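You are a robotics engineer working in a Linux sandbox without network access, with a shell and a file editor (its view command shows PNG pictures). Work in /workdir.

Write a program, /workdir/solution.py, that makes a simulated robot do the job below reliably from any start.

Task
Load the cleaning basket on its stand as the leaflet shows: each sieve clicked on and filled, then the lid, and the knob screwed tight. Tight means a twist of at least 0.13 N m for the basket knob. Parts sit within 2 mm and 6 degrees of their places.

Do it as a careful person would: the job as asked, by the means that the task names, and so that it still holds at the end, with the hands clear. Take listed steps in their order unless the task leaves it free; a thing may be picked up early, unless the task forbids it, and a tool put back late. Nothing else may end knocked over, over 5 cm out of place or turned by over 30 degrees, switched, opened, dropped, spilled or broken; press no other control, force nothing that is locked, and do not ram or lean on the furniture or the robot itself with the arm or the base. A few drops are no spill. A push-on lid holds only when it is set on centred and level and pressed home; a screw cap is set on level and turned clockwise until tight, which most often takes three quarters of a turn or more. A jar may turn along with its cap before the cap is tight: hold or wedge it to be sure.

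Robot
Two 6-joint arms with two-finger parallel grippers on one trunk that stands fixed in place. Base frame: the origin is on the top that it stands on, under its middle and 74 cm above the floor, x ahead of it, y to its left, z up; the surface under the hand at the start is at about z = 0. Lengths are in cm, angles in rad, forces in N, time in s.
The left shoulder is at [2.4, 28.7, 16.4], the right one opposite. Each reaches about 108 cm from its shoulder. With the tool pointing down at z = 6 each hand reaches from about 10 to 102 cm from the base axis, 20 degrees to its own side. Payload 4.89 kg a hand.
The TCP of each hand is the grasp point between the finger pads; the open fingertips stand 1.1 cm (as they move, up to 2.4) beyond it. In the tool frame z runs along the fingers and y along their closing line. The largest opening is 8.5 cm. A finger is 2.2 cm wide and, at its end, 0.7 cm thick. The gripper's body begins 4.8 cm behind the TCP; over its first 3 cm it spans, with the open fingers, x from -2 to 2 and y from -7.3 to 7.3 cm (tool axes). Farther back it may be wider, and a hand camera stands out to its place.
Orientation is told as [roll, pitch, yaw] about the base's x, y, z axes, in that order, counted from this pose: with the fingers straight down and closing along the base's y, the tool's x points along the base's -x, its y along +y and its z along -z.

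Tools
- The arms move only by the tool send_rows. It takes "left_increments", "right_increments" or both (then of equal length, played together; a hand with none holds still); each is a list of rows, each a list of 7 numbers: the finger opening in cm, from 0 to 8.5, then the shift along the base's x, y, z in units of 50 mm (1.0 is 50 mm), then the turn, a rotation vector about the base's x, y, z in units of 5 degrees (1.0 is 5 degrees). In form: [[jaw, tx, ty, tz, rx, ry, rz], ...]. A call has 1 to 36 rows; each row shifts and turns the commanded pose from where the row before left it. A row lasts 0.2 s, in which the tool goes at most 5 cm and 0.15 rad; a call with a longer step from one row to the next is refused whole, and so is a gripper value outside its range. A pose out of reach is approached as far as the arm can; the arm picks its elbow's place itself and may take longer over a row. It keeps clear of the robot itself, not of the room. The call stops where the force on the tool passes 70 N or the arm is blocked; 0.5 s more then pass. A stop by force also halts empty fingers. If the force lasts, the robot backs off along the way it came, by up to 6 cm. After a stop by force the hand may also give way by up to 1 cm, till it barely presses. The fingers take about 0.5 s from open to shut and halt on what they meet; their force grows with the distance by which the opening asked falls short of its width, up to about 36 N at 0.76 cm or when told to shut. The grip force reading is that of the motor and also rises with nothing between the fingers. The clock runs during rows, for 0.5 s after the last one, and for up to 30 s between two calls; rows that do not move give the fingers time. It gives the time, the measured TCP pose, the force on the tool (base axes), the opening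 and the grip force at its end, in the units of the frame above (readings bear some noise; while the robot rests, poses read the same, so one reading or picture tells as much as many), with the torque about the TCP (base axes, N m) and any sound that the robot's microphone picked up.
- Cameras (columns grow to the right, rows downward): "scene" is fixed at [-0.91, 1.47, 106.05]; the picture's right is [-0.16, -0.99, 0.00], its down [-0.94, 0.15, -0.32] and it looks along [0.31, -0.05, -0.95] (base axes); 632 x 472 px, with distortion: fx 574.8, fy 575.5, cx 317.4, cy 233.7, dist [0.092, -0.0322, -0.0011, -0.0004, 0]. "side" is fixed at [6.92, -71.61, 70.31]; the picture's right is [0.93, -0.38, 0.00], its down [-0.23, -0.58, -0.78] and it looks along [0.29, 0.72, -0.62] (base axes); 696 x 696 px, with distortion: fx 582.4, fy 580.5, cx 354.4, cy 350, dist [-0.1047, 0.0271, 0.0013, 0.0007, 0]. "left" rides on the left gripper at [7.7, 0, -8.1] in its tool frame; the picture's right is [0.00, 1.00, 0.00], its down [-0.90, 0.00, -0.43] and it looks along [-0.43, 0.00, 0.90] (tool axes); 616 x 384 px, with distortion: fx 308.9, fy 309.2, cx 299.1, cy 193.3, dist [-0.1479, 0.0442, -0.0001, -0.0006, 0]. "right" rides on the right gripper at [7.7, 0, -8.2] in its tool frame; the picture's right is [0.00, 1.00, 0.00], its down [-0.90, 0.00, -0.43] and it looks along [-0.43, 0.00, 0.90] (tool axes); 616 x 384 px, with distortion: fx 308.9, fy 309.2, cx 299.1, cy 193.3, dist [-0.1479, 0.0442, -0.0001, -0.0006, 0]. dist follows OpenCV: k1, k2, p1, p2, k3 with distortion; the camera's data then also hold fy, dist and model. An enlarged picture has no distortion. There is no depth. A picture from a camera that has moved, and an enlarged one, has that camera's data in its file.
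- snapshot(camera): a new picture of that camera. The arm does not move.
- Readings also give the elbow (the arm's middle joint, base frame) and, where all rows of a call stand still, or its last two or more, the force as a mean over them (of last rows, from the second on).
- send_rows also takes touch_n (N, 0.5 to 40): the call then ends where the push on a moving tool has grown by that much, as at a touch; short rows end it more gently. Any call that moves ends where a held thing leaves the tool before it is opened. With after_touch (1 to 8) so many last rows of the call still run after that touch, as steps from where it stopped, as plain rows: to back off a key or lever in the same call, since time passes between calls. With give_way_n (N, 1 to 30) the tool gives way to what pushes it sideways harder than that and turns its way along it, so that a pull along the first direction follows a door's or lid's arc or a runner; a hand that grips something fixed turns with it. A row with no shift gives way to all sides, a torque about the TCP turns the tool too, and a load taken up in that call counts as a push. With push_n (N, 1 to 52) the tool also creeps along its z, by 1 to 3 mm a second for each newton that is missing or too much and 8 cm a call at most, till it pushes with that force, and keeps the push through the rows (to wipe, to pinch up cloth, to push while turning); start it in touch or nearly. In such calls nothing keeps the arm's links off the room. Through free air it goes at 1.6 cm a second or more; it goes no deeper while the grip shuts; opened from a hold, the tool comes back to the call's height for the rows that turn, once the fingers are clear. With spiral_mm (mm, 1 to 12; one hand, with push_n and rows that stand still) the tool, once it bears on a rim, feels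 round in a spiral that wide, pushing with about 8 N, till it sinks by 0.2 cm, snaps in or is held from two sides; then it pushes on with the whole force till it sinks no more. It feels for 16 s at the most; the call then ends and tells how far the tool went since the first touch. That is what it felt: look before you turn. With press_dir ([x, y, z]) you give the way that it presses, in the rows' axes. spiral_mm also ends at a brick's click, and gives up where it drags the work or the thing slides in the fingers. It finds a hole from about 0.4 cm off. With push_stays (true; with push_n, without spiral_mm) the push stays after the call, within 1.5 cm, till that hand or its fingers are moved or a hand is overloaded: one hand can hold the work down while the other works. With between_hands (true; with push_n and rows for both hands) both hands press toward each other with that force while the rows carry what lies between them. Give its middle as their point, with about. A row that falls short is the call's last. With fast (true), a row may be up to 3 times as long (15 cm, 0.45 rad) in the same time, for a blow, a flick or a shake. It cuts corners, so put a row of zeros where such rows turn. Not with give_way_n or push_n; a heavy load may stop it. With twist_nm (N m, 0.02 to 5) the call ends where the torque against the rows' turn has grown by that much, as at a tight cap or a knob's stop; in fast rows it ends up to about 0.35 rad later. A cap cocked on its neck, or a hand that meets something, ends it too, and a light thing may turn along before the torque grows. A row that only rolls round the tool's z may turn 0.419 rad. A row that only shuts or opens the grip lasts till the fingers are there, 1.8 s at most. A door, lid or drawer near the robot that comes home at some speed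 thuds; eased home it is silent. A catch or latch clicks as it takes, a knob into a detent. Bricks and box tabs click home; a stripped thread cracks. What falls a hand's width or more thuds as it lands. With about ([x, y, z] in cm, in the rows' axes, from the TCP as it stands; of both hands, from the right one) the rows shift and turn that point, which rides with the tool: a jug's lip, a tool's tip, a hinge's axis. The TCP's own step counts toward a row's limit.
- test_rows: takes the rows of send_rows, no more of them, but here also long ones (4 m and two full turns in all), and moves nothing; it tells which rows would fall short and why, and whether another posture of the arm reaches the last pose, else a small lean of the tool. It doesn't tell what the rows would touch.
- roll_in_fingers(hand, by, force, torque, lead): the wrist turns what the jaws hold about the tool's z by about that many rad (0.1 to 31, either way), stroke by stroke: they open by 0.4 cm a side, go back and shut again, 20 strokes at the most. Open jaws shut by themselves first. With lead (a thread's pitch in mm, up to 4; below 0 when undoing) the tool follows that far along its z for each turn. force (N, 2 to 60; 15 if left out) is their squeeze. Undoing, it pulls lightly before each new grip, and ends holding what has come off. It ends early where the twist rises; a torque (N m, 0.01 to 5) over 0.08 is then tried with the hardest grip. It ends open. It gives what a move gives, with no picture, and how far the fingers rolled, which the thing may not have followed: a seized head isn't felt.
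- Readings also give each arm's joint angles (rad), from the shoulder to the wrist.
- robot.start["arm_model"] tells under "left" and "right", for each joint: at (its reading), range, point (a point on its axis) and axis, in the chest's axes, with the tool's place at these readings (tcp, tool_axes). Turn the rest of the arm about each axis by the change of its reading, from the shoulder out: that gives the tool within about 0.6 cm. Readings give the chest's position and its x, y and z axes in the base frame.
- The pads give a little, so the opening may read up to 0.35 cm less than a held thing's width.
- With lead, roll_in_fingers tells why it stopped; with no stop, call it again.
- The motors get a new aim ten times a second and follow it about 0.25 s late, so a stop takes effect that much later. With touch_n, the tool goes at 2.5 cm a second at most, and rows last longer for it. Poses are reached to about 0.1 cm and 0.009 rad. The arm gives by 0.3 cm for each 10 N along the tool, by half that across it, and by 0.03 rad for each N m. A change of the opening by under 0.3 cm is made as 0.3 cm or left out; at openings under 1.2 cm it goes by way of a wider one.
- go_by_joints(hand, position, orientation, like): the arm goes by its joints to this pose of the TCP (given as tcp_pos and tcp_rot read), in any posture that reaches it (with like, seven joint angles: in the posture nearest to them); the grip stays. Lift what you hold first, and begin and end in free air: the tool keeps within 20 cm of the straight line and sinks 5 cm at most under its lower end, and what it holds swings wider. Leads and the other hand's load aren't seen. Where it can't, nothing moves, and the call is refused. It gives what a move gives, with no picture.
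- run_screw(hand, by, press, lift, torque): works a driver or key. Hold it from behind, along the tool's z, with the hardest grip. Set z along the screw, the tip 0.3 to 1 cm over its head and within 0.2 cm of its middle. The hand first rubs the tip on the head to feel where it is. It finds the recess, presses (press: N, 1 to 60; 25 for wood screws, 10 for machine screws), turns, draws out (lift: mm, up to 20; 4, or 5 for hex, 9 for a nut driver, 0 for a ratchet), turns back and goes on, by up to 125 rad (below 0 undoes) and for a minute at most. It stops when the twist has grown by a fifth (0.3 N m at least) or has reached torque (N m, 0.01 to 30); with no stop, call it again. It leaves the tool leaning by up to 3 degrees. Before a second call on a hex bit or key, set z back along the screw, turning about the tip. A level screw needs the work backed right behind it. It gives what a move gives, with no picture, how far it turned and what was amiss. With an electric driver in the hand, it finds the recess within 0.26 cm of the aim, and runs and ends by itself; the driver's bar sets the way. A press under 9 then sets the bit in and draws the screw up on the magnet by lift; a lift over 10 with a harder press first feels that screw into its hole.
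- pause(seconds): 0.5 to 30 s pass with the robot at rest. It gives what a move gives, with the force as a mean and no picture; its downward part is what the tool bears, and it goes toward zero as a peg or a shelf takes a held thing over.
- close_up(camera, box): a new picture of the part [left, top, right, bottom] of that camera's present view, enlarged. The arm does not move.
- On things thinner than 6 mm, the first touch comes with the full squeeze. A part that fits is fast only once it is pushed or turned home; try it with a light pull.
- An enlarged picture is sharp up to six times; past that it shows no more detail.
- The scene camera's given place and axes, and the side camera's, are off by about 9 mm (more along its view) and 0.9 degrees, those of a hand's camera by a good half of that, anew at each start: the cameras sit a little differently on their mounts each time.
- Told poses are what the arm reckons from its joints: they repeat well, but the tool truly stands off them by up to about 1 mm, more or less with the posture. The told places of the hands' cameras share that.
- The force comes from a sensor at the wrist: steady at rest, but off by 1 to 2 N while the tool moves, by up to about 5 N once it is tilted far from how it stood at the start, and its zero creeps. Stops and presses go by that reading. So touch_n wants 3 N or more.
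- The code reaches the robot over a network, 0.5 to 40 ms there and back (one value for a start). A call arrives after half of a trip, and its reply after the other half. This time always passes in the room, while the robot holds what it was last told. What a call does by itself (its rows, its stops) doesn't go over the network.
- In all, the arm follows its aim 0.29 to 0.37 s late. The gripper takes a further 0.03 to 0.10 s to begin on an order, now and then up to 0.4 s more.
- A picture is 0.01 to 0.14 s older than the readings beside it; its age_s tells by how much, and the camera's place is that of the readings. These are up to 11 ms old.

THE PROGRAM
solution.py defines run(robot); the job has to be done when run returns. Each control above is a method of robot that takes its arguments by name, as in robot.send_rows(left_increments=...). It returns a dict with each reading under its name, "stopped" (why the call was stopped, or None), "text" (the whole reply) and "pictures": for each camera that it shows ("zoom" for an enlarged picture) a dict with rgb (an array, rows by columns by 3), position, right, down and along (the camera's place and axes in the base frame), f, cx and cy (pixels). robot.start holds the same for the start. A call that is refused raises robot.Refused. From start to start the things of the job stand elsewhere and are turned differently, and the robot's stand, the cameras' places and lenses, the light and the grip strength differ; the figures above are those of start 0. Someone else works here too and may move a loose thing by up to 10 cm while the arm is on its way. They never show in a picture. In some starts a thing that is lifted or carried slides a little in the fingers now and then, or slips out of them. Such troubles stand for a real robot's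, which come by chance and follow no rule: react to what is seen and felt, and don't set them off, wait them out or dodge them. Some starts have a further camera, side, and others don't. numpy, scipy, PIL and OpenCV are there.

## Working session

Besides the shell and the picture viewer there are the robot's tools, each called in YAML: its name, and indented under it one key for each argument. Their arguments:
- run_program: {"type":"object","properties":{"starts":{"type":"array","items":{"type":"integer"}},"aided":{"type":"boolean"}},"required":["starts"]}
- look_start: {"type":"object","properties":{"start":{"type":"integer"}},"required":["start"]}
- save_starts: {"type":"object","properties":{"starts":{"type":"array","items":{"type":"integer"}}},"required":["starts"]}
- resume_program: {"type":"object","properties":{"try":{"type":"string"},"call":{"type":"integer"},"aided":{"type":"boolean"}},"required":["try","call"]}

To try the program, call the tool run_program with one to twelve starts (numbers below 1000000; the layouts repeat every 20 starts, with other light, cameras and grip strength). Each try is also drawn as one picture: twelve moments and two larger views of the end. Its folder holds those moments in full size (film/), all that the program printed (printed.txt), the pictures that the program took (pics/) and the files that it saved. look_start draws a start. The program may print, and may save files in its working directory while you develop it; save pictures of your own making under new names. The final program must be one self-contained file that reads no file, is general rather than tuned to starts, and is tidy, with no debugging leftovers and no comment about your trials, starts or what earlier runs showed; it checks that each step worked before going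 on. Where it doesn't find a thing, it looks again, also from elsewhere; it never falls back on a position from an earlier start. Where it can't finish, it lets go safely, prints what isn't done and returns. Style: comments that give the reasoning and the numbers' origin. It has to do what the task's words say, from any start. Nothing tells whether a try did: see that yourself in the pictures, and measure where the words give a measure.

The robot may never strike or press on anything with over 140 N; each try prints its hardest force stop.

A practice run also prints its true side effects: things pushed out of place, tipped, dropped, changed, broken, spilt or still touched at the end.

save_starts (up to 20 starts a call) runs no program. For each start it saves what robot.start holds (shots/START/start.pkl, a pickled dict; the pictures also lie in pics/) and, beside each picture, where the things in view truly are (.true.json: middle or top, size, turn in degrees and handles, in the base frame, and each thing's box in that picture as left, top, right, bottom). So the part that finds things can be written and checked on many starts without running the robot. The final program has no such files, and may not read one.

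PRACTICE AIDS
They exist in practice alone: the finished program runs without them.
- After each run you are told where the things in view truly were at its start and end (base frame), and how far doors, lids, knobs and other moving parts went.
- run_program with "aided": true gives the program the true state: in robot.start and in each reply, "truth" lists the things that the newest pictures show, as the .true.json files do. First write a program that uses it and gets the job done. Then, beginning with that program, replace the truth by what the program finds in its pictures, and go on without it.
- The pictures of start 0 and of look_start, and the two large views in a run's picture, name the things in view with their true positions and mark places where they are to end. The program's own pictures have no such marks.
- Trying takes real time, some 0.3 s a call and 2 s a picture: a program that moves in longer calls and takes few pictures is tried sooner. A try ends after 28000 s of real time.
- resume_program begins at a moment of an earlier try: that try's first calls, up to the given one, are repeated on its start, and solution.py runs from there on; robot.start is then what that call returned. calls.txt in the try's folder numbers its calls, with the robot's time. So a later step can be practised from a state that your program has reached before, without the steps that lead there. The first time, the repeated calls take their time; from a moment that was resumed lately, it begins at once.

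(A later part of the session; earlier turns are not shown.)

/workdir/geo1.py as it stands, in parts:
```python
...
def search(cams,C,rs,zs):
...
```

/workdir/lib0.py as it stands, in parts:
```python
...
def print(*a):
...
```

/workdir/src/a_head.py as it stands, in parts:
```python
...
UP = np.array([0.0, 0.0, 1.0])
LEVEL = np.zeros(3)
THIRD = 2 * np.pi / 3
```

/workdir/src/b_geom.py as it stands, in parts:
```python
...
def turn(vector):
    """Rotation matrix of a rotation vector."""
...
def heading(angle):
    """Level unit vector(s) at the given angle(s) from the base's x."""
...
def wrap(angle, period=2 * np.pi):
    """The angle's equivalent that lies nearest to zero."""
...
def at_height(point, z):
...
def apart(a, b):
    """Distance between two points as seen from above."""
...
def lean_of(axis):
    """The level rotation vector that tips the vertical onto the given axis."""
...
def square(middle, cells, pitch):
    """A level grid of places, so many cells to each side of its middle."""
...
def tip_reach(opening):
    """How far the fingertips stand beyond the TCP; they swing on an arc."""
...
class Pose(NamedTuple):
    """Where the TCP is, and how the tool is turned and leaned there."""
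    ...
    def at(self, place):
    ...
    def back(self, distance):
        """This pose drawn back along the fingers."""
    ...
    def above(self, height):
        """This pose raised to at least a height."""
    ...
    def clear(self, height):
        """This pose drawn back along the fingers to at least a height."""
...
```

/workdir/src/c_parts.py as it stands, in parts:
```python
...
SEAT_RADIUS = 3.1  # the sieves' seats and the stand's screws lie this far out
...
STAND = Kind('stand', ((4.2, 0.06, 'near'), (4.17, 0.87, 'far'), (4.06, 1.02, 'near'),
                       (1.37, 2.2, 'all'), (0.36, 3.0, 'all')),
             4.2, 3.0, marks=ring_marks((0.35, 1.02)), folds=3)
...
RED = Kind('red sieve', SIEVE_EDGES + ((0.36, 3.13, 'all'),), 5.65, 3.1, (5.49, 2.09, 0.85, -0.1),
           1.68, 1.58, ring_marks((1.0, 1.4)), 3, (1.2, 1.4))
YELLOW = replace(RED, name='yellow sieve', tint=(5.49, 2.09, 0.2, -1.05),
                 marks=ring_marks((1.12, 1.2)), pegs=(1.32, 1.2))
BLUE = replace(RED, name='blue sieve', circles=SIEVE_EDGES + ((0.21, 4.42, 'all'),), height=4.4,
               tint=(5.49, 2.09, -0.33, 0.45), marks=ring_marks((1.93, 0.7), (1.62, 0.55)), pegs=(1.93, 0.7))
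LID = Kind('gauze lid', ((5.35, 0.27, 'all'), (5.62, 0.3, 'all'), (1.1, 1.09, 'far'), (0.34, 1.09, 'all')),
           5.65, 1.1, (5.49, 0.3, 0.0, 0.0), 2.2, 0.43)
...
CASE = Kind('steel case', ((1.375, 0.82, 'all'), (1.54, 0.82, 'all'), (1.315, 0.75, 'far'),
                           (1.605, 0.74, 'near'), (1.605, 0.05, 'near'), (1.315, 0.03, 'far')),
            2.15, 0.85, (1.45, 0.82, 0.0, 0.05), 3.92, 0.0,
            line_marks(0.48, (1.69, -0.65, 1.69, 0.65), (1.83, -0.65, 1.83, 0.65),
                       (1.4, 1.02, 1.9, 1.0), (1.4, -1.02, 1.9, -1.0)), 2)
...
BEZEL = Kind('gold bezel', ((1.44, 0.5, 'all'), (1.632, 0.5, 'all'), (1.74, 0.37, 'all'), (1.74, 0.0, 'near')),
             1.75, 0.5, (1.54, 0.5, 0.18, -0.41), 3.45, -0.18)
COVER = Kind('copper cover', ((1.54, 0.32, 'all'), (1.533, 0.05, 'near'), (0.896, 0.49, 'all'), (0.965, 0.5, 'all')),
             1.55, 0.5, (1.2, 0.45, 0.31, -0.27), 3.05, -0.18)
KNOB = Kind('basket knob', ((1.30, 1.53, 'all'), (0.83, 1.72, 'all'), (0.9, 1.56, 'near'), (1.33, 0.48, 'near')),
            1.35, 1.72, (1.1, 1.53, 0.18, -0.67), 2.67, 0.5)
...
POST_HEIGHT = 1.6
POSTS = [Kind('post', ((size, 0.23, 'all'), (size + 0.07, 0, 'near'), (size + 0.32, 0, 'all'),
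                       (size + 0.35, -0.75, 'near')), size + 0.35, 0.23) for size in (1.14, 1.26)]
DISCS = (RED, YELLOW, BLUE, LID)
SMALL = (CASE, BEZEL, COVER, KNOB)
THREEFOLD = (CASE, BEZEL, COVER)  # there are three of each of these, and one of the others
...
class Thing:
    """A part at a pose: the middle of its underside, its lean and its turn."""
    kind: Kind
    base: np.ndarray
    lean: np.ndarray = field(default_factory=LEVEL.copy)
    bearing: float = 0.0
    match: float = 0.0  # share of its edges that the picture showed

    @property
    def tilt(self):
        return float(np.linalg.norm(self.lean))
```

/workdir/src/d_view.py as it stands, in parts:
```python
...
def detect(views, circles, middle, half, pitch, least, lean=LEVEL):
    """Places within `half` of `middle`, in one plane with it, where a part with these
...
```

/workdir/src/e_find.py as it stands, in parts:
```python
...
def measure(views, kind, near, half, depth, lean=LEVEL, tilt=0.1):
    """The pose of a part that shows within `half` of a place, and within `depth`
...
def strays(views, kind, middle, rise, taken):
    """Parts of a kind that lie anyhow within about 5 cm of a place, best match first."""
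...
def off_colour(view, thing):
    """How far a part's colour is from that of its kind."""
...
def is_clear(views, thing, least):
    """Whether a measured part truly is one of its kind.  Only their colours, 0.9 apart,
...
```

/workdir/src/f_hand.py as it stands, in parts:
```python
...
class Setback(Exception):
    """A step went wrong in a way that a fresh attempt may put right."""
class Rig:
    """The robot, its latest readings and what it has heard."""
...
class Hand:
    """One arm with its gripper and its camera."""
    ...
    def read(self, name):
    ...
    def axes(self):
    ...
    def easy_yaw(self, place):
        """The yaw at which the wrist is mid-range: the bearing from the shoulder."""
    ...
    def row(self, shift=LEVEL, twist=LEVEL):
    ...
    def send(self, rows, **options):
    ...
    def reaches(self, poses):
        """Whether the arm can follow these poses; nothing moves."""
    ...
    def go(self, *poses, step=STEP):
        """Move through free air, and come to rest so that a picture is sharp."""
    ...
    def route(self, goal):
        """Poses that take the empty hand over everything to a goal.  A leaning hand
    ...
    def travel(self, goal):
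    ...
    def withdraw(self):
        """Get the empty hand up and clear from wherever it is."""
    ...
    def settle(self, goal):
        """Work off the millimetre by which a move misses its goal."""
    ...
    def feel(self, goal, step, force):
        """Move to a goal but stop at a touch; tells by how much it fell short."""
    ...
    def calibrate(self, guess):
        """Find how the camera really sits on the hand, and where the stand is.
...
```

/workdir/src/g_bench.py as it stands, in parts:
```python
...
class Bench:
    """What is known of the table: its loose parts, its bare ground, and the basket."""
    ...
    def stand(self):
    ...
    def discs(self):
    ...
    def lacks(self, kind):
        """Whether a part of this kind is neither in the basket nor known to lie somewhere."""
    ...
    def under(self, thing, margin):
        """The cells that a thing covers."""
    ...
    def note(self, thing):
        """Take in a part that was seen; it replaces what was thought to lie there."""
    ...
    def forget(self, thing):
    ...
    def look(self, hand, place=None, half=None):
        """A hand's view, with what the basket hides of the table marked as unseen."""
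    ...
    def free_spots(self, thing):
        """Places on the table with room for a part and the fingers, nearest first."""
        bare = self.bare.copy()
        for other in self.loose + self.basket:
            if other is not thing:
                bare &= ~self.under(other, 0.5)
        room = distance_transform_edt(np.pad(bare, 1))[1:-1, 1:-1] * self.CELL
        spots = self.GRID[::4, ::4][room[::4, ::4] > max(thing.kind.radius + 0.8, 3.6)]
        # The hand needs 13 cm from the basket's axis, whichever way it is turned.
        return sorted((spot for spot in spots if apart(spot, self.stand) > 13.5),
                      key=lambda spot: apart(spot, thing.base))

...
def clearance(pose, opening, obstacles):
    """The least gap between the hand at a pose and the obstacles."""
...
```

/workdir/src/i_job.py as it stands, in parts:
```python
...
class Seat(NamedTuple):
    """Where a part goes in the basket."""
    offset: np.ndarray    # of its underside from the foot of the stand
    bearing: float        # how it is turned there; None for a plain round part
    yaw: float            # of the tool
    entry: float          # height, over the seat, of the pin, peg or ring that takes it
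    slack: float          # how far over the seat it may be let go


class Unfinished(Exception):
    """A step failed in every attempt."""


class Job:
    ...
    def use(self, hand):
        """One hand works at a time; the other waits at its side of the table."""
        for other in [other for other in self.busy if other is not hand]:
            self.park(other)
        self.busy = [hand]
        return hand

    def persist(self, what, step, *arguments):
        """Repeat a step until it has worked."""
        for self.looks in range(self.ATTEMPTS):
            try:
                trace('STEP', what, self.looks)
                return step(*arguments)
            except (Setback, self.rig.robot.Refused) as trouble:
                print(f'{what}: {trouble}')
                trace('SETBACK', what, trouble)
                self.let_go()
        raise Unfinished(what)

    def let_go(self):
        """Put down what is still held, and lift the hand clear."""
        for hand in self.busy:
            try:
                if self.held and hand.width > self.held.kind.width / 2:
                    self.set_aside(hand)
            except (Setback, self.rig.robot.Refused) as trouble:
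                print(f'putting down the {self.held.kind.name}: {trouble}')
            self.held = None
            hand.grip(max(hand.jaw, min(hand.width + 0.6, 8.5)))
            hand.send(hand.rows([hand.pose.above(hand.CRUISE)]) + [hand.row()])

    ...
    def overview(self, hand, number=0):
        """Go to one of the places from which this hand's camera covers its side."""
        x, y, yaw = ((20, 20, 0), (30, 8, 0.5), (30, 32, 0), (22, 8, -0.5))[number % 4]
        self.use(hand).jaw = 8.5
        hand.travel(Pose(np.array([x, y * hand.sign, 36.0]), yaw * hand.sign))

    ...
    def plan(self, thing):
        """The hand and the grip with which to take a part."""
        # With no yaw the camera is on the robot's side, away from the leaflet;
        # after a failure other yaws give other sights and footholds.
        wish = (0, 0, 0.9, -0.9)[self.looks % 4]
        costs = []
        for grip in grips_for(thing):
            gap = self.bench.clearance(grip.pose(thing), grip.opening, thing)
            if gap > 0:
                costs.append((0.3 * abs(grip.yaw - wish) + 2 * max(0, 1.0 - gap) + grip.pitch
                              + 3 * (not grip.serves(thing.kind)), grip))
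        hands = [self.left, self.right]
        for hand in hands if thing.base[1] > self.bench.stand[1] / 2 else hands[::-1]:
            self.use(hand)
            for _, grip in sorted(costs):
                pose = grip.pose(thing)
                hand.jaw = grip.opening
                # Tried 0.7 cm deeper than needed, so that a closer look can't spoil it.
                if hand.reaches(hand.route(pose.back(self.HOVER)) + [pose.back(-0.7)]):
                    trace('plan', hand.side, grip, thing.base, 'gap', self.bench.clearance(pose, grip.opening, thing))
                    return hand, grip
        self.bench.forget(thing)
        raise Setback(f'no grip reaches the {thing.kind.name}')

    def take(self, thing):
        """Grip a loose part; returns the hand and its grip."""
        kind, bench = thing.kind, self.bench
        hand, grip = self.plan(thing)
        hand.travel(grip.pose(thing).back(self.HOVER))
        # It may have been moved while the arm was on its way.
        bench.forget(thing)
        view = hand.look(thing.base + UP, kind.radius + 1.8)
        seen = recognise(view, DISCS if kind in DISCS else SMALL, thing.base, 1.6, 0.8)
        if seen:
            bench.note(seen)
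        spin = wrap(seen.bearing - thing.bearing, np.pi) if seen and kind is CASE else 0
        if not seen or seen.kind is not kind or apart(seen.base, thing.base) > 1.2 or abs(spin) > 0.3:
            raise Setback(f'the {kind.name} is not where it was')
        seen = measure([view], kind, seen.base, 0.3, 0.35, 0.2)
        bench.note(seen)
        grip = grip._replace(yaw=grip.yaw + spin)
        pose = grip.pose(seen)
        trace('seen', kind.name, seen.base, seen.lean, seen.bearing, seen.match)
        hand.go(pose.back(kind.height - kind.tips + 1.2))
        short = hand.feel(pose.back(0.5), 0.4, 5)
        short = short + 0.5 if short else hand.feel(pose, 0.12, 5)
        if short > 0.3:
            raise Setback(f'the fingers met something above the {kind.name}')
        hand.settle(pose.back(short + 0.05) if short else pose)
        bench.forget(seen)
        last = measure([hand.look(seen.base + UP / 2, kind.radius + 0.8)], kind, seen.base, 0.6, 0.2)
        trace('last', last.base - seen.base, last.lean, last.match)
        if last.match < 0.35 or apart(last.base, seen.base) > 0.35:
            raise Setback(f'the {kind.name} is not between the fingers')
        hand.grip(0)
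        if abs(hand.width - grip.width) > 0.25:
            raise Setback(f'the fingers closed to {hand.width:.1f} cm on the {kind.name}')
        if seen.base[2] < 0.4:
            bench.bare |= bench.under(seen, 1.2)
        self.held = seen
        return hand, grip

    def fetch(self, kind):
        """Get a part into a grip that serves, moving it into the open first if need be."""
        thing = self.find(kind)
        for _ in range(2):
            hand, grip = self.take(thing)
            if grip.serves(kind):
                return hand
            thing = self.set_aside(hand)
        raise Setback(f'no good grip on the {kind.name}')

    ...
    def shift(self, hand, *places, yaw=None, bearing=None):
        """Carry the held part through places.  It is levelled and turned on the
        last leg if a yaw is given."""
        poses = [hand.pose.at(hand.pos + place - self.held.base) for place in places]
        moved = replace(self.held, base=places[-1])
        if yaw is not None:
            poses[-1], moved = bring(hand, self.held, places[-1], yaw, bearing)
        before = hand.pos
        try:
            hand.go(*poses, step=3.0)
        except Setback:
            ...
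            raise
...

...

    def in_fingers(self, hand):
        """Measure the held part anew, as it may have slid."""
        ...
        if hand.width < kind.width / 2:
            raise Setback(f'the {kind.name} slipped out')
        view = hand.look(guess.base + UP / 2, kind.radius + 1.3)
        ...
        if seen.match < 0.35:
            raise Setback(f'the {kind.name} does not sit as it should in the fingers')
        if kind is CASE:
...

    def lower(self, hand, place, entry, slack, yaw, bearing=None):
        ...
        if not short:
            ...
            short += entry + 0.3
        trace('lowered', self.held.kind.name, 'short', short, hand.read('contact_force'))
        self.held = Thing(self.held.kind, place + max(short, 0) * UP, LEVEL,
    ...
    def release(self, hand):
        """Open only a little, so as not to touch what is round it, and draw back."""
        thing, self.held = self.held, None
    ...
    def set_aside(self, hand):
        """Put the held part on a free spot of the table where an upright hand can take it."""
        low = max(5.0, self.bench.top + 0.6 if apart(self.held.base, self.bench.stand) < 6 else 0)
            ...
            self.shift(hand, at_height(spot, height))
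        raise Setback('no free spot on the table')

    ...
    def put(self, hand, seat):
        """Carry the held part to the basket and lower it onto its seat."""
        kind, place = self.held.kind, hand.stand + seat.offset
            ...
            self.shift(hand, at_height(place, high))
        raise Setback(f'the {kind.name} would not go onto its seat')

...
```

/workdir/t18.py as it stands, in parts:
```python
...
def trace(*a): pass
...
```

```bash
cd /workdir && python - <<'E'
s=open('src/g_bench.py').read()
s=s.replace("""            if other is not thing:
                bare &= ~self.under(other, 0.5)
""","""            bare &= ~self.under(other, 0.5)
""")
open('src/g_bench.py','w').write(s)
s=open('src/c_parts.py').read()
s+='''
    @property
    def tipped(self):
        """Its lean, where that is more than a measure's own error."""
        return self.lean if self.tilt > 0.06 else LEVEL
'''
open('src/c_parts.py','w').write(s)
E
cat > src/h_grip.py <<'E'


# --------------------------------------------------------------------- grips

class Grip(NamedTuple):
    """One way to take a part."""
    yaw: float
    pitch: float  # lean against the part's axis, about the closing line, the camera's side up
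    width: float
    leeway: float = 0.25  # by which the shut fingers may miss that width

    @property
    def opening(self):
        return self.width + 0.95

    def pose(self, thing):
        """The tool's pose for this grip."""
        pose = Pose(LEVEL, self.yaw, thing.tipped + self.pitch * heading(self.yaw + np.pi / 2))
        # A leaning pad holds near its low corner, which then reaches little deeper.
        reach = tip_reach(self.width)
        tips = pose.axes @ [-0.7 * np.sign(self.pitch), 0, reach]
        place = thing.base + turn(thing.tipped) @ UP * thing.kind.tips - tips
        lowest = min((pose.axes @ [x, y, reach])[2] for x in (-1.1, 1.1) for y in (-self.width / 2, self.width / 2))
        return pose.at(place).above(-0.08 - lowest)  # a corner may just touch the table

    def serves(self, kind):
        """Whether the part can go straight into the basket in this grip."""
        return self.pitch == 0 and self.width == kind.width

    def bother(self, thing):
        """What speaks against this grip: the need for a second one, an uncertain hold,
        and a finger at the low edge of a tilted part, where the ground stops it."""
        return (abs(self.pitch) + 3 * (not self.serves(thing.kind)) + 4 * self.leeway
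                + 8 * abs(thing.tipped @ heading(self.yaw)))


def grips_for(thing):
    """All the grips that suit a part.  Near its own shoulder an arm can only reach
    the table with the tool leaning, and only at some yaws."""
    kind, yaws = thing.kind, np.arange(-2.4, 2.5, 0.2)
    ways = [(yaw, kind.width) for yaw in yaws]
    if kind is CASE:
        # Between its lugs the pads fit on its 3.2 cm ring within 0.35 rad of square.
        # At any other yaw they meet the lugs' corners and turn it as they shut.
        ways = [(thing.bearing + half_turns * np.pi + off, width) for half_turns in range(-3, 2)
                for off, width in ((np.pi / 2, kind.width), (0, 3.2), (-0.25, 3.2), (0.25, 3.2))]
        ways += [(yaw, 4.05, 1.0) for yaw in yaws]
    grips = []
    for yaw, *hold in [way for way in ways if abs(way[0]) < 2.5]:
        upright = -thing.tipped @ heading(yaw + np.pi / 2)
        pitches = [0, 0.25, 0.45, 0.6, 0.8] + ([upright / 2, upright] if abs(upright) > 0.2 else [])
        grips += [Grip(yaw, pitch, *hold) for pitch in pitches if abs(pitch - upright) < 0.85]
    return grips


def bring(hand, thing, place, yaw, bearing=None):
    """The pose near a yaw that has the held part level at a place, and at a bearing
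    if one is given; and the part as it will then be."""
    pose = hand.pose
    spin = yaw - pose.yaw
    if bearing is not None:
        spin += wrap(bearing - thing.bearing - spin, 2 * np.pi / thing.kind.folds)
    change = turn(spin * UP) @ turn(-thing.lean if thing.tilt > 0.04 else LEVEL)
    lean = lean_of(change @ -hand.axes[:, 2])
    return (Pose(place + change @ (pose.place - thing.base), pose.yaw + spin,
                 lean if np.linalg.norm(lean) > 0.02 else LEVEL),
            Thing(thing.kind, place, LEVEL, thing.bearing + spin))


def lookouts(place, height, yaw, pitch=0.0):
    """Two poses, 12 cm apart, from which the camera has a place in view clear of the fingers."""
    side = heading(yaw + np.pi / 2)
    middle = Pose(place + 2.5 * heading(yaw), yaw, pitch * side).clear(height)
    return [middle.at(middle.place + 6 * side), middle.at(middle.place - 6 * side)]
E
cat > src/i_work.py <<'E'


# ------------------------------------------------------------------ handling

class Seat(NamedTuple):
    """Where a part goes in the basket."""
    offset: np.ndarray     # of its underside from the foot of the stand
    entry: float           # height, over the seat, of the pin, peg or ring that takes it
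    slack: float           # how far over the seat it may be let go
    bearing: float = None  # how it is turned there; None for a plain round part
    yaw: float = 0.0       # of the tool


class Unfinished(Exception):
    """A step failed in every attempt."""


class Worker:
    """Finds, takes, carries and sets down parts, with one hand at a time."""

    HOVER = 6.0  # the hand looks from this far back, where the camera has the part in full view
    LOW = 5.0    # a carried part passes over all that lies on the table at this height
    ATTEMPTS = 10

    def __init__(self, robot):
        self.rig = Rig(robot)
        self.left, self.right = Hand(self.rig, 'left'), Hand(self.rig, 'right')
        self.bench = Bench()
        self.troubles = (Setback, robot.Refused)
        self.busy = [self.left, self.right]  # hands that are not parked
        self.held = None                     # the part in the fingers, as last known
        self.last = None                     # the part last sought or let go, as it then was
        self.attempt = 0                     # failed attempts at the present step so far

    # ---- keeping order

    def park(self, hand):
        hand.travel(Pose(np.array([36.0, 34.0 * hand.sign, 28.0])))
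        self.busy.remove(hand)

    def use(self, hand):
        """One hand works at a time; the other waits at its side of the table."""
        for other in [other for other in self.busy if other is not hand]:
            self.park(other)
        self.busy = [hand]
        return hand

    def hands_for(self, place):
        """Both hands, the one on that side first."""
        return [self.left, self.right] if place[1] > self.bench.stand[1] / 2 else [self.right, self.left]

    def persist(self, what, step, *arguments):
        """Repeat a step until it has worked; tells whether it did at once."""
        for self.attempt in range(self.ATTEMPTS):
            try:
                trace('STEP', what, self.attempt)
                step(*arguments)
                return self.attempt == 0
            except self.troubles as trouble:
                print(f'{what}: {trouble}')
                trace('SETBACK', what, trouble)
                self.let_go()
        raise Unfinished(what)

    def let_go(self):
        """Put down what is still held, and lift the hand clear."""
        for hand in self.busy:
            try:
                if self.holds(hand):
                    self.set_aside(hand)
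            except self.troubles as trouble:
                print(f'putting down the {self.held.kind.name}: {trouble}')
                if self.holds(hand):
                    hand.feel(hand.pose.at(hand.pos - self.held.base[2] * UP), 0.4, 5)
            self.last, self.held = self.held or self.last, None
            hand.grip(max(hand.jaw, min(hand.width + 0.6, 8.5)))
            hand.withdraw()

    # ---- looking

    def overview(self, hand, number):
        """Go to one of the places from which this hand's camera covers its side."""
        x, y, yaw = ((20, 20, 0), (30, 8, 0.5), (30, 32, 0), (22, 8, -0.5))[number % 4]
        self.use(hand).jaw = 8.5
        hand.travel(Pose(np.array([x, y * hand.sign, 36.0]), yaw * hand.sign))

    def survey(self, hand, number=0):
        self.overview(hand, number)
        self.bench.survey(hand)

    def two_views(self, hand, poses, place, half):
        """Looks from both sides, which tell a part's height and lean as well as its place."""
        hand.jaw, views = 8.5, []
        for pose in poses:
            close_by = apart(hand.pos, place) < 7 and not hand.pose.leaning and not pose.leaning
            hand.go(*([pose] if views or close_by else hand.route(pose)))
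            views.append(self.bench.look(hand, place + UP / 2, half))
        return views

    def rummage(self, kind, place):
        """Look for a part that fell near a place, however it lies."""
        hand = self.use(self.hands_for(place)[0])
        for yaw, pitch in (((0, 0.7, -0.7)[self.attempt % 3], 0), (-0.6 * hand.sign, 0.45), (-0.9 * hand.sign, 0.8)):
            poses = lookouts(place, hand.CRUISE, yaw, pitch)
            if hand.reaches(hand.route(poses[0]) + poses[1:]):
                views = self.two_views(hand, poses, place, kind.radius + 5.5)
                group = DISCS if kind in DISCS else SMALL
                taken = [thing.base for thing in self.bench.loose + self.bench.basket if thing.kind in group]
                for thing in strays(views, kind, place, taken):
                    if is_clear(views, thing, 0.4):
                        self.bench.note(thing)
                        break
                return

    def searches(self, kind):
        """The looks that may turn up a part of this kind, the likeliest first."""
        bench = self.bench
        lost = self.last.base if self.last and self.last.kind is kind else None
        floor = [(self.rummage, kind, disc.base) for disc in bench.discs[-1:]]
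        hands = self.hands_for(bench.stand if lost is None else lost)
        if lost is not None and apart(lost, bench.stand) < RED.radius + kind.radius:
            yield from floor
        yield self.survey, hands[0], 0
        if lost is not None:
            yield self.rummage, kind, at_height(lost, 0)
        for number in range(1, 8):
            yield self.survey, hands[number % 2], number // 2
        yield from floor
        bench.unclear.sort(key=lambda place: apart(place, bench.stand if lost is None else lost))
        for place in bench.unclear[:12]:
            yield self.rummage, kind, place

    def find(self, kind):
        """A loose part of this kind.  All of them are tracked down first, as one that
        fell may be lying in the way."""
        for search, *arguments in self.searches(kind):
            if not self.bench.lacks(kind):
                break
            try:
                search(*arguments)
            except self.troubles as trouble:
                print(f'looking for a {kind.name}: {trouble}')
                self.let_go()
        things = [thing for thing in self.bench.loose if thing.kind is kind]
        if not things:
            raise Setback(f'no {kind.name} is to be seen')
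        # One that lies on something else comes first; one that gave trouble may wait.
        things = [thing for thing in things if thing.base[2] > 2] or things
        things.sort(key=lambda thing: apart(thing.base, self.bench.stand))
        return things[self.attempt // 2 % len(things)]

    # ---- taking

    def plan(self, thing):
        """The hand and the grip with which to take a part."""
        # With no yaw the camera is on the robot's side, away from the leaflet;
        # after a failure other yaws give other sights and footholds.
        wish, weight = ((0, 0.3), (0, 0.3), (1.2, 1.0), (-1.2, 1.0))[self.attempt % 4]
        obstacles, costs = self.bench.obstacles(thing), []
        for grip in grips_for(thing):
            gap = clearance(grip.pose(thing), grip.opening, obstacles)
            # The hand's model errs on the large side, and the last of the way is felt.
            if gap > -0.3:
                costs.append((weight * abs(grip.yaw - wish) + 2 * max(0, 1 - gap) - 20 * min(gap, 0)
                              + grip.bother(thing), grip))
        for margin in (1.0, 0.3):  # of reach, so that a closer look can't spoil the grip
            for hand in self.hands_for(thing.base):
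                self.use(hand)
                for cost, grip in sorted(costs):
                    pose, hand.jaw = grip.pose(thing), grip.opening
                    beyond = pose.at(pose.back(-margin).place - [margin / 2, 0, 0])
                    if hand.reaches(hand.route(pose.back(self.HOVER)) + [pose, beyond]):
                        trace('plan', hand.side, np.array(grip), thing.base, thing.lean, 'gap', clearance(pose, grip.opening, obstacles), cost)
                        return hand, grip
        self.bench.forget(thing)
        raise Setback(f'no grip reaches the {thing.kind.name}')

    def take(self, thing):
        """Grip a loose part; returns the hand and its grip."""
        kind, bench, self.last = thing.kind, self.bench, thing
        hand, grip = self.plan(thing)
        hand.travel(grip.pose(thing).back(self.HOVER))
        # It may have been moved while the arm was on its way.
        bench.forget(thing)
        view = bench.look(hand, thing.base + UP / 2, kind.radius + 1.8)
        seen = measure([view], kind, thing.base, 1.0, 0.5, thing.tipped, 0.15)
        trace('seen', kind.name, seen.base, seen.lean, seen.bearing, seen.match)
        if not is_clear([view], seen, 0.42):
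            raise Setback(f'the {kind.name} is not where it was')
        bench.note(seen)
        spin = wrap(seen.bearing - thing.bearing, np.pi) if kind is CASE and grip.leeway < 1 else 0
        grip = grip._replace(yaw=grip.yaw + spin)
        pose = grip.pose(seen)
        if (abs(spin) > 0.3 or np.linalg.norm(seen.lean - thing.lean) > 0.25
                or not hand.reaches([pose.back(4.0), pose.back(-0.2)])):
            raise Setback(f'the {kind.name} needs another grip')
        hand.go(pose.back(4.0))
        short = hand.feel(pose.back(0.5), 0.45, 5)
        short = short + 0.5 if short else hand.feel(pose, 0.12, 5)
        bench.forget(seen)
        if short > 0.35:
            raise Setback(f'the fingers met something above the {kind.name}')
        hand.settle(pose.back(short + 0.05) if short else pose)
        view = bench.look(hand, seen.base + UP / 2, kind.radius + 0.8)
        last = measure([view], kind, seen.base, 0.6, 0.2, seen.tipped)
        trace('last', last.base - seen.base, last.lean, last.match, 'short', short)
        if last.match < 0.33 or apart(last.base, seen.base) > 0.35:
            raise Setback(f'the {kind.name} is not between the fingers')
        hand.grip(0)
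        if abs(hand.width - grip.width) > grip.leeway:
            raise Setback(f'the fingers closed to {hand.width:.1f} cm on the {kind.name}')
        if seen.base[2] < 0.4:
            bench.bare |= bench.under(seen, 1.2)
        elif kind in THREEFOLD and abs(seen.base[2] - POST_HEIGHT) < 0.3 and seen.tilt < 0.1:
            bench.posts.append(Thing(POSTS[0], at_height(seen.base, POST_HEIGHT)))
        self.held = seen
        return hand, grip

    def fetch(self, kind):
        """Get a part into a grip that serves, moving it into the open first if need be."""
        thing = self.find(kind)
        for _ in range(2):
            hand, grip = self.take(thing)
            if grip.serves(kind):
                return hand
            thing = self.set_aside(hand)
        raise Setback(f'no good grip on the {kind.name}')

    # ---- carrying

    def holds(self, hand):
        return self.held is not None and hand.width > self.held.kind.width / 2

    def shift(self, hand, places, yaw=None, bearing=None):
        """Carry the held part through places.  It is levelled and turned on the
        last leg if a yaw is given."""
        poses = [hand.pose.at(hand.pos + place - self.held.base) for place in places]
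        moved = replace(self.held, base=places[-1])
        if yaw is not None:
            poses[-1], moved = bring(hand, self.held, places[-1], yaw, bearing)
        before = hand.pos
        try:
            hand.go(*poses, step=3.0)
        except Setback:
            self.held = replace(self.held, base=self.held.base + hand.pos - before)
            raise
        self.held = moved

    def lift_off(self, hand):
        """Places through which the held part gets clear of what is round it."""
        bench, base, radius = self.bench, self.held.base, self.held.kind.radius
        droop = radius * np.sin(self.held.tilt)
        if bench.holds(base):
            return [at_height(base, max(bench.top + 0.8 + droop, base[2]))]
        way = [base + 0.6 * UP]
        distance, needed = apart(base, bench.stand), RED.radius + radius + 0.5
        if bench.discs and distance < needed:  # out from under the basket first
            way.append(at_height(bench.stand + (base - bench.stand) * needed / distance, way[0][2]))
        return way + [hand.pose.at(way[-1]).clear(self.LOW + droop).place]

    def way(self, start, goal):
        """Places on from a start to above a goal: low, and high only near the basket."""
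        wide = RED.radius + max(self.held.kind.radius + 2.5, 6.0)  # room for the part and the fingers
        near = [place for place in np.linspace(start, goal, 40) if apart(place, self.bench.stand) < wide]
        high = max(self.bench.top + 0.8 + self.held.kind.radius * np.sin(self.held.tilt), start[2])
        if not near:
            return [at_height(goal, start[2])]
        return [at_height(near[0], start[2]), at_height(near[0], high), at_height(goal, high)]

    def in_fingers(self, hand):
        """Measure the held part anew, as it may have slid; tells whether it showed well."""
        kind, guess = self.held.kind, self.held
        if not self.holds(hand):
            raise Setback(f'the {kind.name} slipped out')
        view = hand.look(guess.base + UP / 2, kind.radius + 1.3)
        seen = measure([view], kind, guess.base, 0.9, 0.7, guess.tipped, 0.2)
        trace('in_fingers', kind.name, seen.base - guess.base, seen.lean, wrap(seen.bearing - guess.bearing, 2 * np.pi / kind.folds), seen.match, hand.width)
        if kind is CASE and abs(hand.width - kind.width) < 0.2:
            seen.bearing = hand.pose.yaw + np.pi / 2  # the pads hold its lugs truer than a picture tells
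        self.held = seen if seen.match > 0.35 else guess
        return seen.match > 0.35

    def lower(self, hand, place, seat):
        """Let the held part down onto a place, feeling the way; tells whether it got there."""
        start, held = bring(hand, self.held, place + (seat.entry + 0.3) * UP, hand.pose.yaw, seat.bearing)
        if not hand.feel(start, 0.4, 5):
            hand.settle(start)
            # It is pressed 0.1 cm past its seat, which the arm's give takes up.
            hand.feel(start.at(start.place - (seat.entry + 0.4) * UP), 0.12, 6)
        self.held = replace(held, base=held.base + hand.pos - start.place)
        trace('lowered', self.held.kind.name, self.held.base - place, hand.read('contact_force'))
        if not self.holds(hand):
            raise Setback(f'the {held.kind.name} slipped out')
        return self.held.base[2] - place[2] < seat.slack

    def release(self, hand):
        """Open only a little, so as not to touch what is round it, and draw back."""
        self.last, self.held = self.held, None
        hand.grip(hand.width + 0.5)
        hand.go(hand.pose.back(self.HOVER))

    def set_aside(self, hand):
        """Put the held part on a free spot of the table where an upright hand can take it."""
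        self.shift(hand, self.lift_off(hand))
        self.in_fingers(hand)
        obstacles, yaw, tried = self.bench.obstacles(None), hand.pose.yaw, []
        for spot in self.bench.free_spots(self.held):
            if any(apart(spot, place) < 3 for place in tried):
                continue
            tried.append(spot)
            way = self.way(self.held.base, spot)
            there, thing = bring(hand, self.held, spot, yaw)
            upright = Pose(spot + [-1.0, 0, 1.7])
            if clearance(there, hand.width + 1, obstacles) < 0.3 or not hand.reaches(
                    [there.at(there.place + way[-1] - spot), there.back(-0.7), there.back(self.HOVER),
                     upright.back(self.HOVER), upright]):
                continue
            trace('spot', spot)
            self.shift(hand, way, yaw)
            if self.lower(hand, spot, Seat(LEVEL, 0.6, 0.8)):
                self.release(hand)
                self.bench.note(thing)
                return thing
            self.shift(hand, way[-1:])
        raise Setback('no free spot on the table')

    def put(self, hand, seat):
        """Carry the held part to the basket and lower it onto its seat."""
        kind, place = self.held.kind, hand.stand + seat.offset
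        way = self.lift_off(hand)
        way += self.way(way[-1], place)
        self.shift(hand, way, seat.yaw, seat.bearing)
        for _ in range(3):
            if not self.in_fingers(hand):
                raise Setback(f'the {kind.name} does not sit as it should in the fingers')
            if self.lower(hand, place, seat):
                return
            self.shift(hand, way[-1:])
        raise Setback(f'the {kind.name} would not go onto its seat')
E
git -C /workdir status 2>/dev/null | head -1; rm src/i_job.py; cat > src/j_job.py <<'E'


# ----------------------------------------------------------------------- job

class Job(Worker):
    """The leaflet's steps."""

    def __init__(self, robot):
        super().__init__(robot)
        self.tight = False

    def find_stand(self, hand):
        if self.bench.basket:
            self.use(hand).calibrate(self.bench.stand)
            return
        self.overview(hand, self.attempt)
        spots = detect([hand.look()], STAND.circles, np.array([28.0, 0, 0]), 24, 0.15, 0.2)
        if not spots:
            raise Setback('no stand in sight')
        # Where the best match has failed twice, the next best gets its turn.
        bearing = hand.calibrate(spots[self.attempt // 2 % len(spots)][1])
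        self.bench.basket.append(Thing(STAND, hand.stand, LEVEL, bearing))

    def make_room(self):
        """Move parts off from where the basket will leave no room for a hand.  This only
        eases later steps, so it is given up at the third failure."""
        for thing in list(self.bench.loose if self.attempt < 3 else []):
            if not thing.kind.pegs and apart(thing.base, self.bench.stand) < 11.5:
                self.set_aside(self.take(thing)[0])

    def inspect(self, kind, seat):
        """The part as it lies at its seat, or None if it isn't there."""
        hand = self.busy[0]
        place = hand.stand + seat.offset
        views = self.two_views(hand, lookouts(place, place[2] + 9, seat.yaw), place, kind.radius + 1.5)
        thing = measure(views, kind, place + 0.2 * UP, 0.5, 0.4, tilt=0.2)
        trace('inspect', kind.name, thing.base - place, thing.lean, thing.match, off_colour(views[0], thing), seat.bearing is not None and np.degrees(wrap(thing.bearing - seat.bearing, 2 * np.pi / kind.folds)))
        # The rim of the sieve below gives a missing lid a match of about 0.4.
        return thing if is_clear(views, thing, 0.55 if kind in DISCS else 0.35) else None

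    def seated(self, kind, seat):
        """Whether the part sits within the task's 2 mm and 6 degrees.  Its height and turn
        are measured less truly than that, but a part that is not down is off by far more."""
        thing = self.inspect(kind, seat)
        if thing is None:
            return False
        self.bench.note(thing)
        turned = 0 if seat.bearing is None else wrap(thing.bearing - seat.bearing, 2 * np.pi / kind.folds)
        off = thing.base - self.busy[0].stand - seat.offset
        if np.hypot(*off[:2]) > 0.2 or abs(off[2]) > 0.27 or thing.tilt > 0.09 or abs(turned) > 0.12:
            return False
        self.bench.forget(thing)
        self.bench.basket.append(thing)
        return True

    def load(self, kind, seat, maybe_there=False):
        """Get a part of this kind onto a seat."""
        if (self.attempt or maybe_there) and self.seated(kind, seat):
            return
        hand = self.fetch(kind)
        self.put(hand, seat)
        self.release(hand)
        if not self.seated(kind, seat):
            raise Setback('it is not on its seat')

    def mount(self, sieve, seat):
        """Set a sieve on, and press it home with the fingers on its hub either side of its pin."""
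        if self.bench.basket[-1].kind is not sieve:
            self.load(sieve, seat)
        hand = self.busy[0]
        if 'snap' not in self.rig.heard:
            shoulder = Pose(hand.stand + seat.offset + (2.45 + tip_reach(1.25)) * UP, hand.pose.yaw)
            hand.jaw = 2.6
            hand.go(shoulder.back(2.2))
            hand.grip(1.25)
            hand.go(shoulder.back(0.3))
            hand.settle(shoulder.back(0.3))
            hand.feel(shoulder.back(-0.4), 0.1, 4)
            # Push fits take up to 30 N.
            hand.send([hand.row()] * 10, push_n=min(35 + 3 * self.attempt, 50))
            hand.jaw = 2.6
            hand.go(shoulder.back(4.0))
        self.bench.basket.pop()
        if not self.seated(sieve, seat):
            raise Setback('it is not on its seat')
        if 'snap' not in self.rig.heard:
            raise Setback('no click was heard')

    def fill(self, kind, seats):
        """Put a part on each seat of the top sieve."""
        smooth = [self.persist(f'putting in a {kind.name}', self.load, kind, seat) for seat in seats]
        # A part that fell, or the hand that fetched it out, may have jolted the others.
        for seat in [] if all(smooth) else seats:
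            self.bench.basket.pop(-len(seats))
            self.persist(f'checking a {kind.name}', self.load, kind, seat, True)

    def screw(self, hand):
        """Turn the knob down its stud, stroke by stroke, until it is tight."""
        pitch, step, firm, zeros = 0.095, 0.4, 0, []
        middle = hand.easy_yaw(hand.stand)
        # The pads hold the knurl at this height all the way down the thread.
        around = Pose(hand.stand + 12.75 * UP, hand.pose.yaw)
        for _ in range(14):  # it needs about six turns, and a stroke makes three quarters of one
            hand.grip(KNOB.width + 0.8)
            hand.go(around._replace(yaw=hand.pose.yaw))
            zeros.append(hand.read('wrist_torque')[2])
            hand.send([hand.row(twist=0.4 * UP)] * int((middle + 2.7 - hand.pose.yaw) / 0.4) + [hand.row()])
            hand.settle(around)
            zeros.append(hand.read('wrist_torque')[2])
            hand.grip(0)
            if abs(hand.width - KNOB.width) > 0.25:
                raise Setback('the knob is not on its stud')
            # The stud is part of the top sieve, and under a lasting twist the sieves creep
            # round on their pins.  So each step is quick, and the twist is read after it.
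            while hand.pose.yaw - step > middle - 2.7:
                hand.send([hand.row(-pitch * step / (2 * np.pi) * UP, -step * UP)])
                twist = hand.read('wrist_torque')[2] - np.median(zeros)
                trace('twist', twist, float(np.median(zeros)), step)
                # 0.13 N m is asked for, and a reading is good to 0.015.
                firm += twist > 0.144
                if twist > 0.164 or firm == 2:
                    self.tight = True
                    return
                # On the lid the twist grows by 0.3 N m a radian.
                step = float(np.clip((0.19 - twist) / 0.3, 0.15, 0.4))
        raise Setback('the knob does not get tight')

    def close(self, start, home):
        """Start the knob on its stud, unless it is there already, and screw it down."""
        hand = self.busy[0]
        if not self.tight:
            knob = self.inspect(KNOB, home) if self.attempt else None
            if knob and apart(knob.base, hand.stand) < 0.25 and knob.tilt < 0.15:
                hand.go(Pose(hand.stand + 18.0 * UP))
            else:
                hand = self.fetch(KNOB)
                self.put(hand, start)
                # Half a turn under a light push makes the thread take.
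                hand.send([hand.row()] * 3, push_n=4)
                self.last, self.held = self.held, None
                count = int((hand.pose.yaw - hand.easy_yaw(hand.stand) + 2.7) / 0.4)
                hand.send([hand.row(-0.006 * UP, -0.4 * UP)] * count + [hand.row()])
            self.screw(hand)
            self.release(hand)
        if not self.seated(KNOB, home):
            raise Setback('it is not down on the lid')

    def work(self):
        for hand in (self.left, self.right):
            self.persist('finding the stand', self.find_stand, hand)
            self.persist('looking round', self.survey, hand)
        screws = self.bench.basket[0].bearing
        # Each sieve, its part, and the height, entry and slack of that part's seats.
        layers = ((RED, CASE, 0.25, 1.15, 0.5), (YELLOW, BEZEL, 0.25, 0.95, 0.6), (BLUE, COVER, 0.3, 0.4, 0.7))
        for level, (sieve, part, floor, entry, slack) in enumerate(layers):
            self.persist('making room', self.make_room)
            # The stand is 2.2 cm high and a sieve adds 2.3.  The seats line up with the stand's
            # screws, but for the 0.012 rad by which the knob's twist will turn each joint back.
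            seat = Seat((2.2 + 2.3 * level) * UP, 0.85, 0.45, screws + 0.012 * (level + 1))
            self.rig.heard = ''
            self.persist(f'clicking on the {sieve.name}', self.mount, sieve, seat)
            # The fingers have room only along the wall, and that is how a case's lugs go too.
            self.fill(part, [Seat(seat.offset + SEAT_RADIUS * heading(angle) + floor * UP, entry, slack,
                                  angle + np.pi / 2 if part.marks else None, wrap(angle, np.pi))
                             for angle in self.bench.basket[-1].bearing + THIRD * np.arange(3)])
        self.persist('setting on the lid', self.load, LID, Seat(9.1 * UP, 2.1, 0.5))
        self.persist('screwing on the knob', self.close, Seat(10.7 * UP, 0.5, 0.25), Seat(10.2 * UP, 0.0, 0.0))


def run(robot):
    job = Job(robot)
    try:
        job.work()
        print('The basket is loaded and its knob is tight.')
    except Unfinished as step:
        print(f'Not done: {step}, and the steps after it.')
    for hand in list(job.busy):
        try:
            job.park(hand)
        except job.troubles as trouble:
            print(f'The {hand.side} hand is not parked: {trouble}')
E
grep -E "lowered" runs/019_start*/log.txt | awk '{k=$3 $4; v=$6; if(!(k in mn)||v<mn[k])mn[k]=v; if(v>mx[k])mx[k]=v; s[k]+=v; n[k]++} END{for(k in n)print k,n[k],mn[k],s[k]/n[k],mx[k]}'
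```

```text
loweredcopper 26 short 0 short
loweredgold 30 short 0 short
loweredbasket 12 short 0 short
loweredgauze 7 short 0 short
loweredyellow 14 short 0 short
loweredblue 10 short 0 short
loweredred 11 short 0 short
loweredsteel 39 short 0 short
```

```bash
cd /workdir && python - <<'E'
import pickle,glob
seen=set()
for f in sorted(glob.glob('runs/019_start14/v*.pkl'))[::12]:
    d=pickle.load(open(f,'rb'))
    for t in d['truth'] or []:
        if t.get('tilt',0)>5 and str(t.get('centre')) not in seen: seen.add(str(t.get('centre'))); print(f,t)
E
grep -E "lowered" runs/019_start*/log.txt | awk '{k=$4; v=$7; if(!(k in mn)||v<mn[k])mn[k]=v; if(v>mx[k])mx[k]=v; s[k]+=v; n[k]++} END{for(k in n)print k,n[k],mn[k],s[k]/n[k],mx[k]}'; grep -h -B3 -A1 "left the tool\|leaves\|slipped" runs/019_start*/log.txt | cut -c1-260 | head -20;  grep -h SETBACK runs/01[6-9]_start*/log.txt | cut -c16-150 | sort | uniq -c | sort -rn | head -20
```

```text
runs/019_start14/v181.pkl {'name': 'copper case cover', 'centre': [32.1, -17.4, 1.6], 'size': [3.1, 3.1, 0.5], 'yaw': -115.0, 'tilt': 23, 'foot_top_z': [0.5, 2.6]}
gold 30 -0.100 -0.0509667 0.182
basket 12 -0.100 -0.023 0.147
red 11 -0.100 0.0212727 0.136
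yellow 14 -0.100 0.0394286 0.178
gauze 7 -0.100 0.231571 1.923
steel 39 -0.100 -0.0360256 0.174
copper 26 0.181 0.3555 0.482
blue 10 -0.100 0.1427 0.480
 261.3    . r 2  [22.27, -27.54, 4.01] [-0.002, 0.249, 0.206] F [-0.1, 0.3, 1.0] Tz -0.010 w 3.900 32.600 
 262.5    . r 3  [22.22, -27.54, 7.47] [0.0, 0.251, 0.206] F [-0.3, 0.7, 0.4] Tz 0.000 w 3.900 32.600 
 262.5 spot [ 17.8 -16.2   0. ]
 264.4    . r 7  [17.7, -16.24, 7.46] [-0.009, 0.246, 0.206] F [0.2, 0.8, 0.3] Tz 0.010 w 0.000 23.800 ['stopped in row 7 (right hand): the held thing left the tool; the commanded pose is now the measured one']
 264.4 SETBACK putting in a steel case the right hand did not arrive (stopped in row 7 (right hand): the held thing left the tool; the commanded pose is now the measured one)
 265.7    . r 2  [17.71, -16.24, 7.45] [-0.005, 0.246, 0.206] F [0.0, 0.6, 0.5] Tz 0.000 w 0.610 0.000 
--
 510.0    . r 1  [35.32, -32.28, 2.42] [0.002, 0.004, -0.002] F [-0.5, 0.6, 0.5] Tz 0.030 w 4.400 0.100 
 510.0    view 132 take
 510.0 last [0.01  0.015 0.044] [-0.001  0.003  0.   ] 0.812
 512.2    . r 2  [35.38, -32.34, 2.82] [-0.007, 0.005, 0.005] F [-0.3, 0.5, 1.8] Tz 0.010 w 0.000 22.800 ['stopped in row 2 (right hand): the held thing left the tool; the commanded pose is now the measured one']
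 512.2 SETBACK putting in a gold bezel the fingers closed to 0.0 cm on the gold bezel
--
 159.8    view 62 take
 159.8 last [-0.003 -0.015 -0.007] [-0.003  0.     0.   ] 0.660
 161.5    . l 2  [18.85, 7.83, 4.02] [0.003, 0.002, 0.002] F [-0.6, 1.6, 0.7] Tz -0.010 w 1.690 36.800 
 163.0    . l 10  [21.08, 1.86, 8.91] [0.004, -0.002, 0.036] F [-0.3, 1.9, 0.4] Tz -0.020 w 0.000 29.700 ['stopped in row 5 (left hand): the held thing left the tool; the commanded pose is now the measured one']
 163.0 SETBACK setting on the red sieve the left hand did not arrive (stopped in row 5 (left hand): the held thing left the tool; the commanded pose is now the measured one)
 164.3    . l 2  [21.08, 1.85, 8.91] [0.002, -0.002, 0.036] F [-0.5, 1.9, 0.5] Tz -0.020 w 0.610 0.100 
     22 putting in a copper cover the copper cover is not where it was
     13 putting in a copper cover no grip reaches the copper cover
      8 setting on the lid the gauze lid is not where it was
      7 putting in a steel case the right hand did not arrive (out of reach)
      6 putting in a copper cover it is not on its seat
      4 clicking on the yellow sieve the left hand did not arrive (out of reach)
      4 clicking on the red sieve the left hand did not arrive (out of reach)
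      4 clicking on the blue sieve the left hand did not arrive (out of reach)
      3 putting in a gold bezel the gold bezel is not where it was
      2 putting in a steel case it is not on its seat
      2 putting in a copper cover the fingers closed to 0.0 cm on the copper cover
      1 setting on the yellow sieve the yellow sieve is not where it was
      1 setting on the red sieve the red sieve is not where it was
      1 setting on the red sieve the red sieve is not between the fingers
      1 setting on the red sieve the left hand did not arrive (stopped in row 5 (left hand): the held thing left the tool; the commanded pose i
      1 setting on the blue sieve the blue sieve is not where it was
      1 putting in a steel case the steel case is not where it was
      1 putting in a steel case the right hand did not arrive (stopped in row 7 (right hand): the held thing left the tool; the commanded pose 
      1 putting in a steel case the fingers closed to 2.9 cm on the steel case
      1 putting in a steel case no grip reaches the steel case
```

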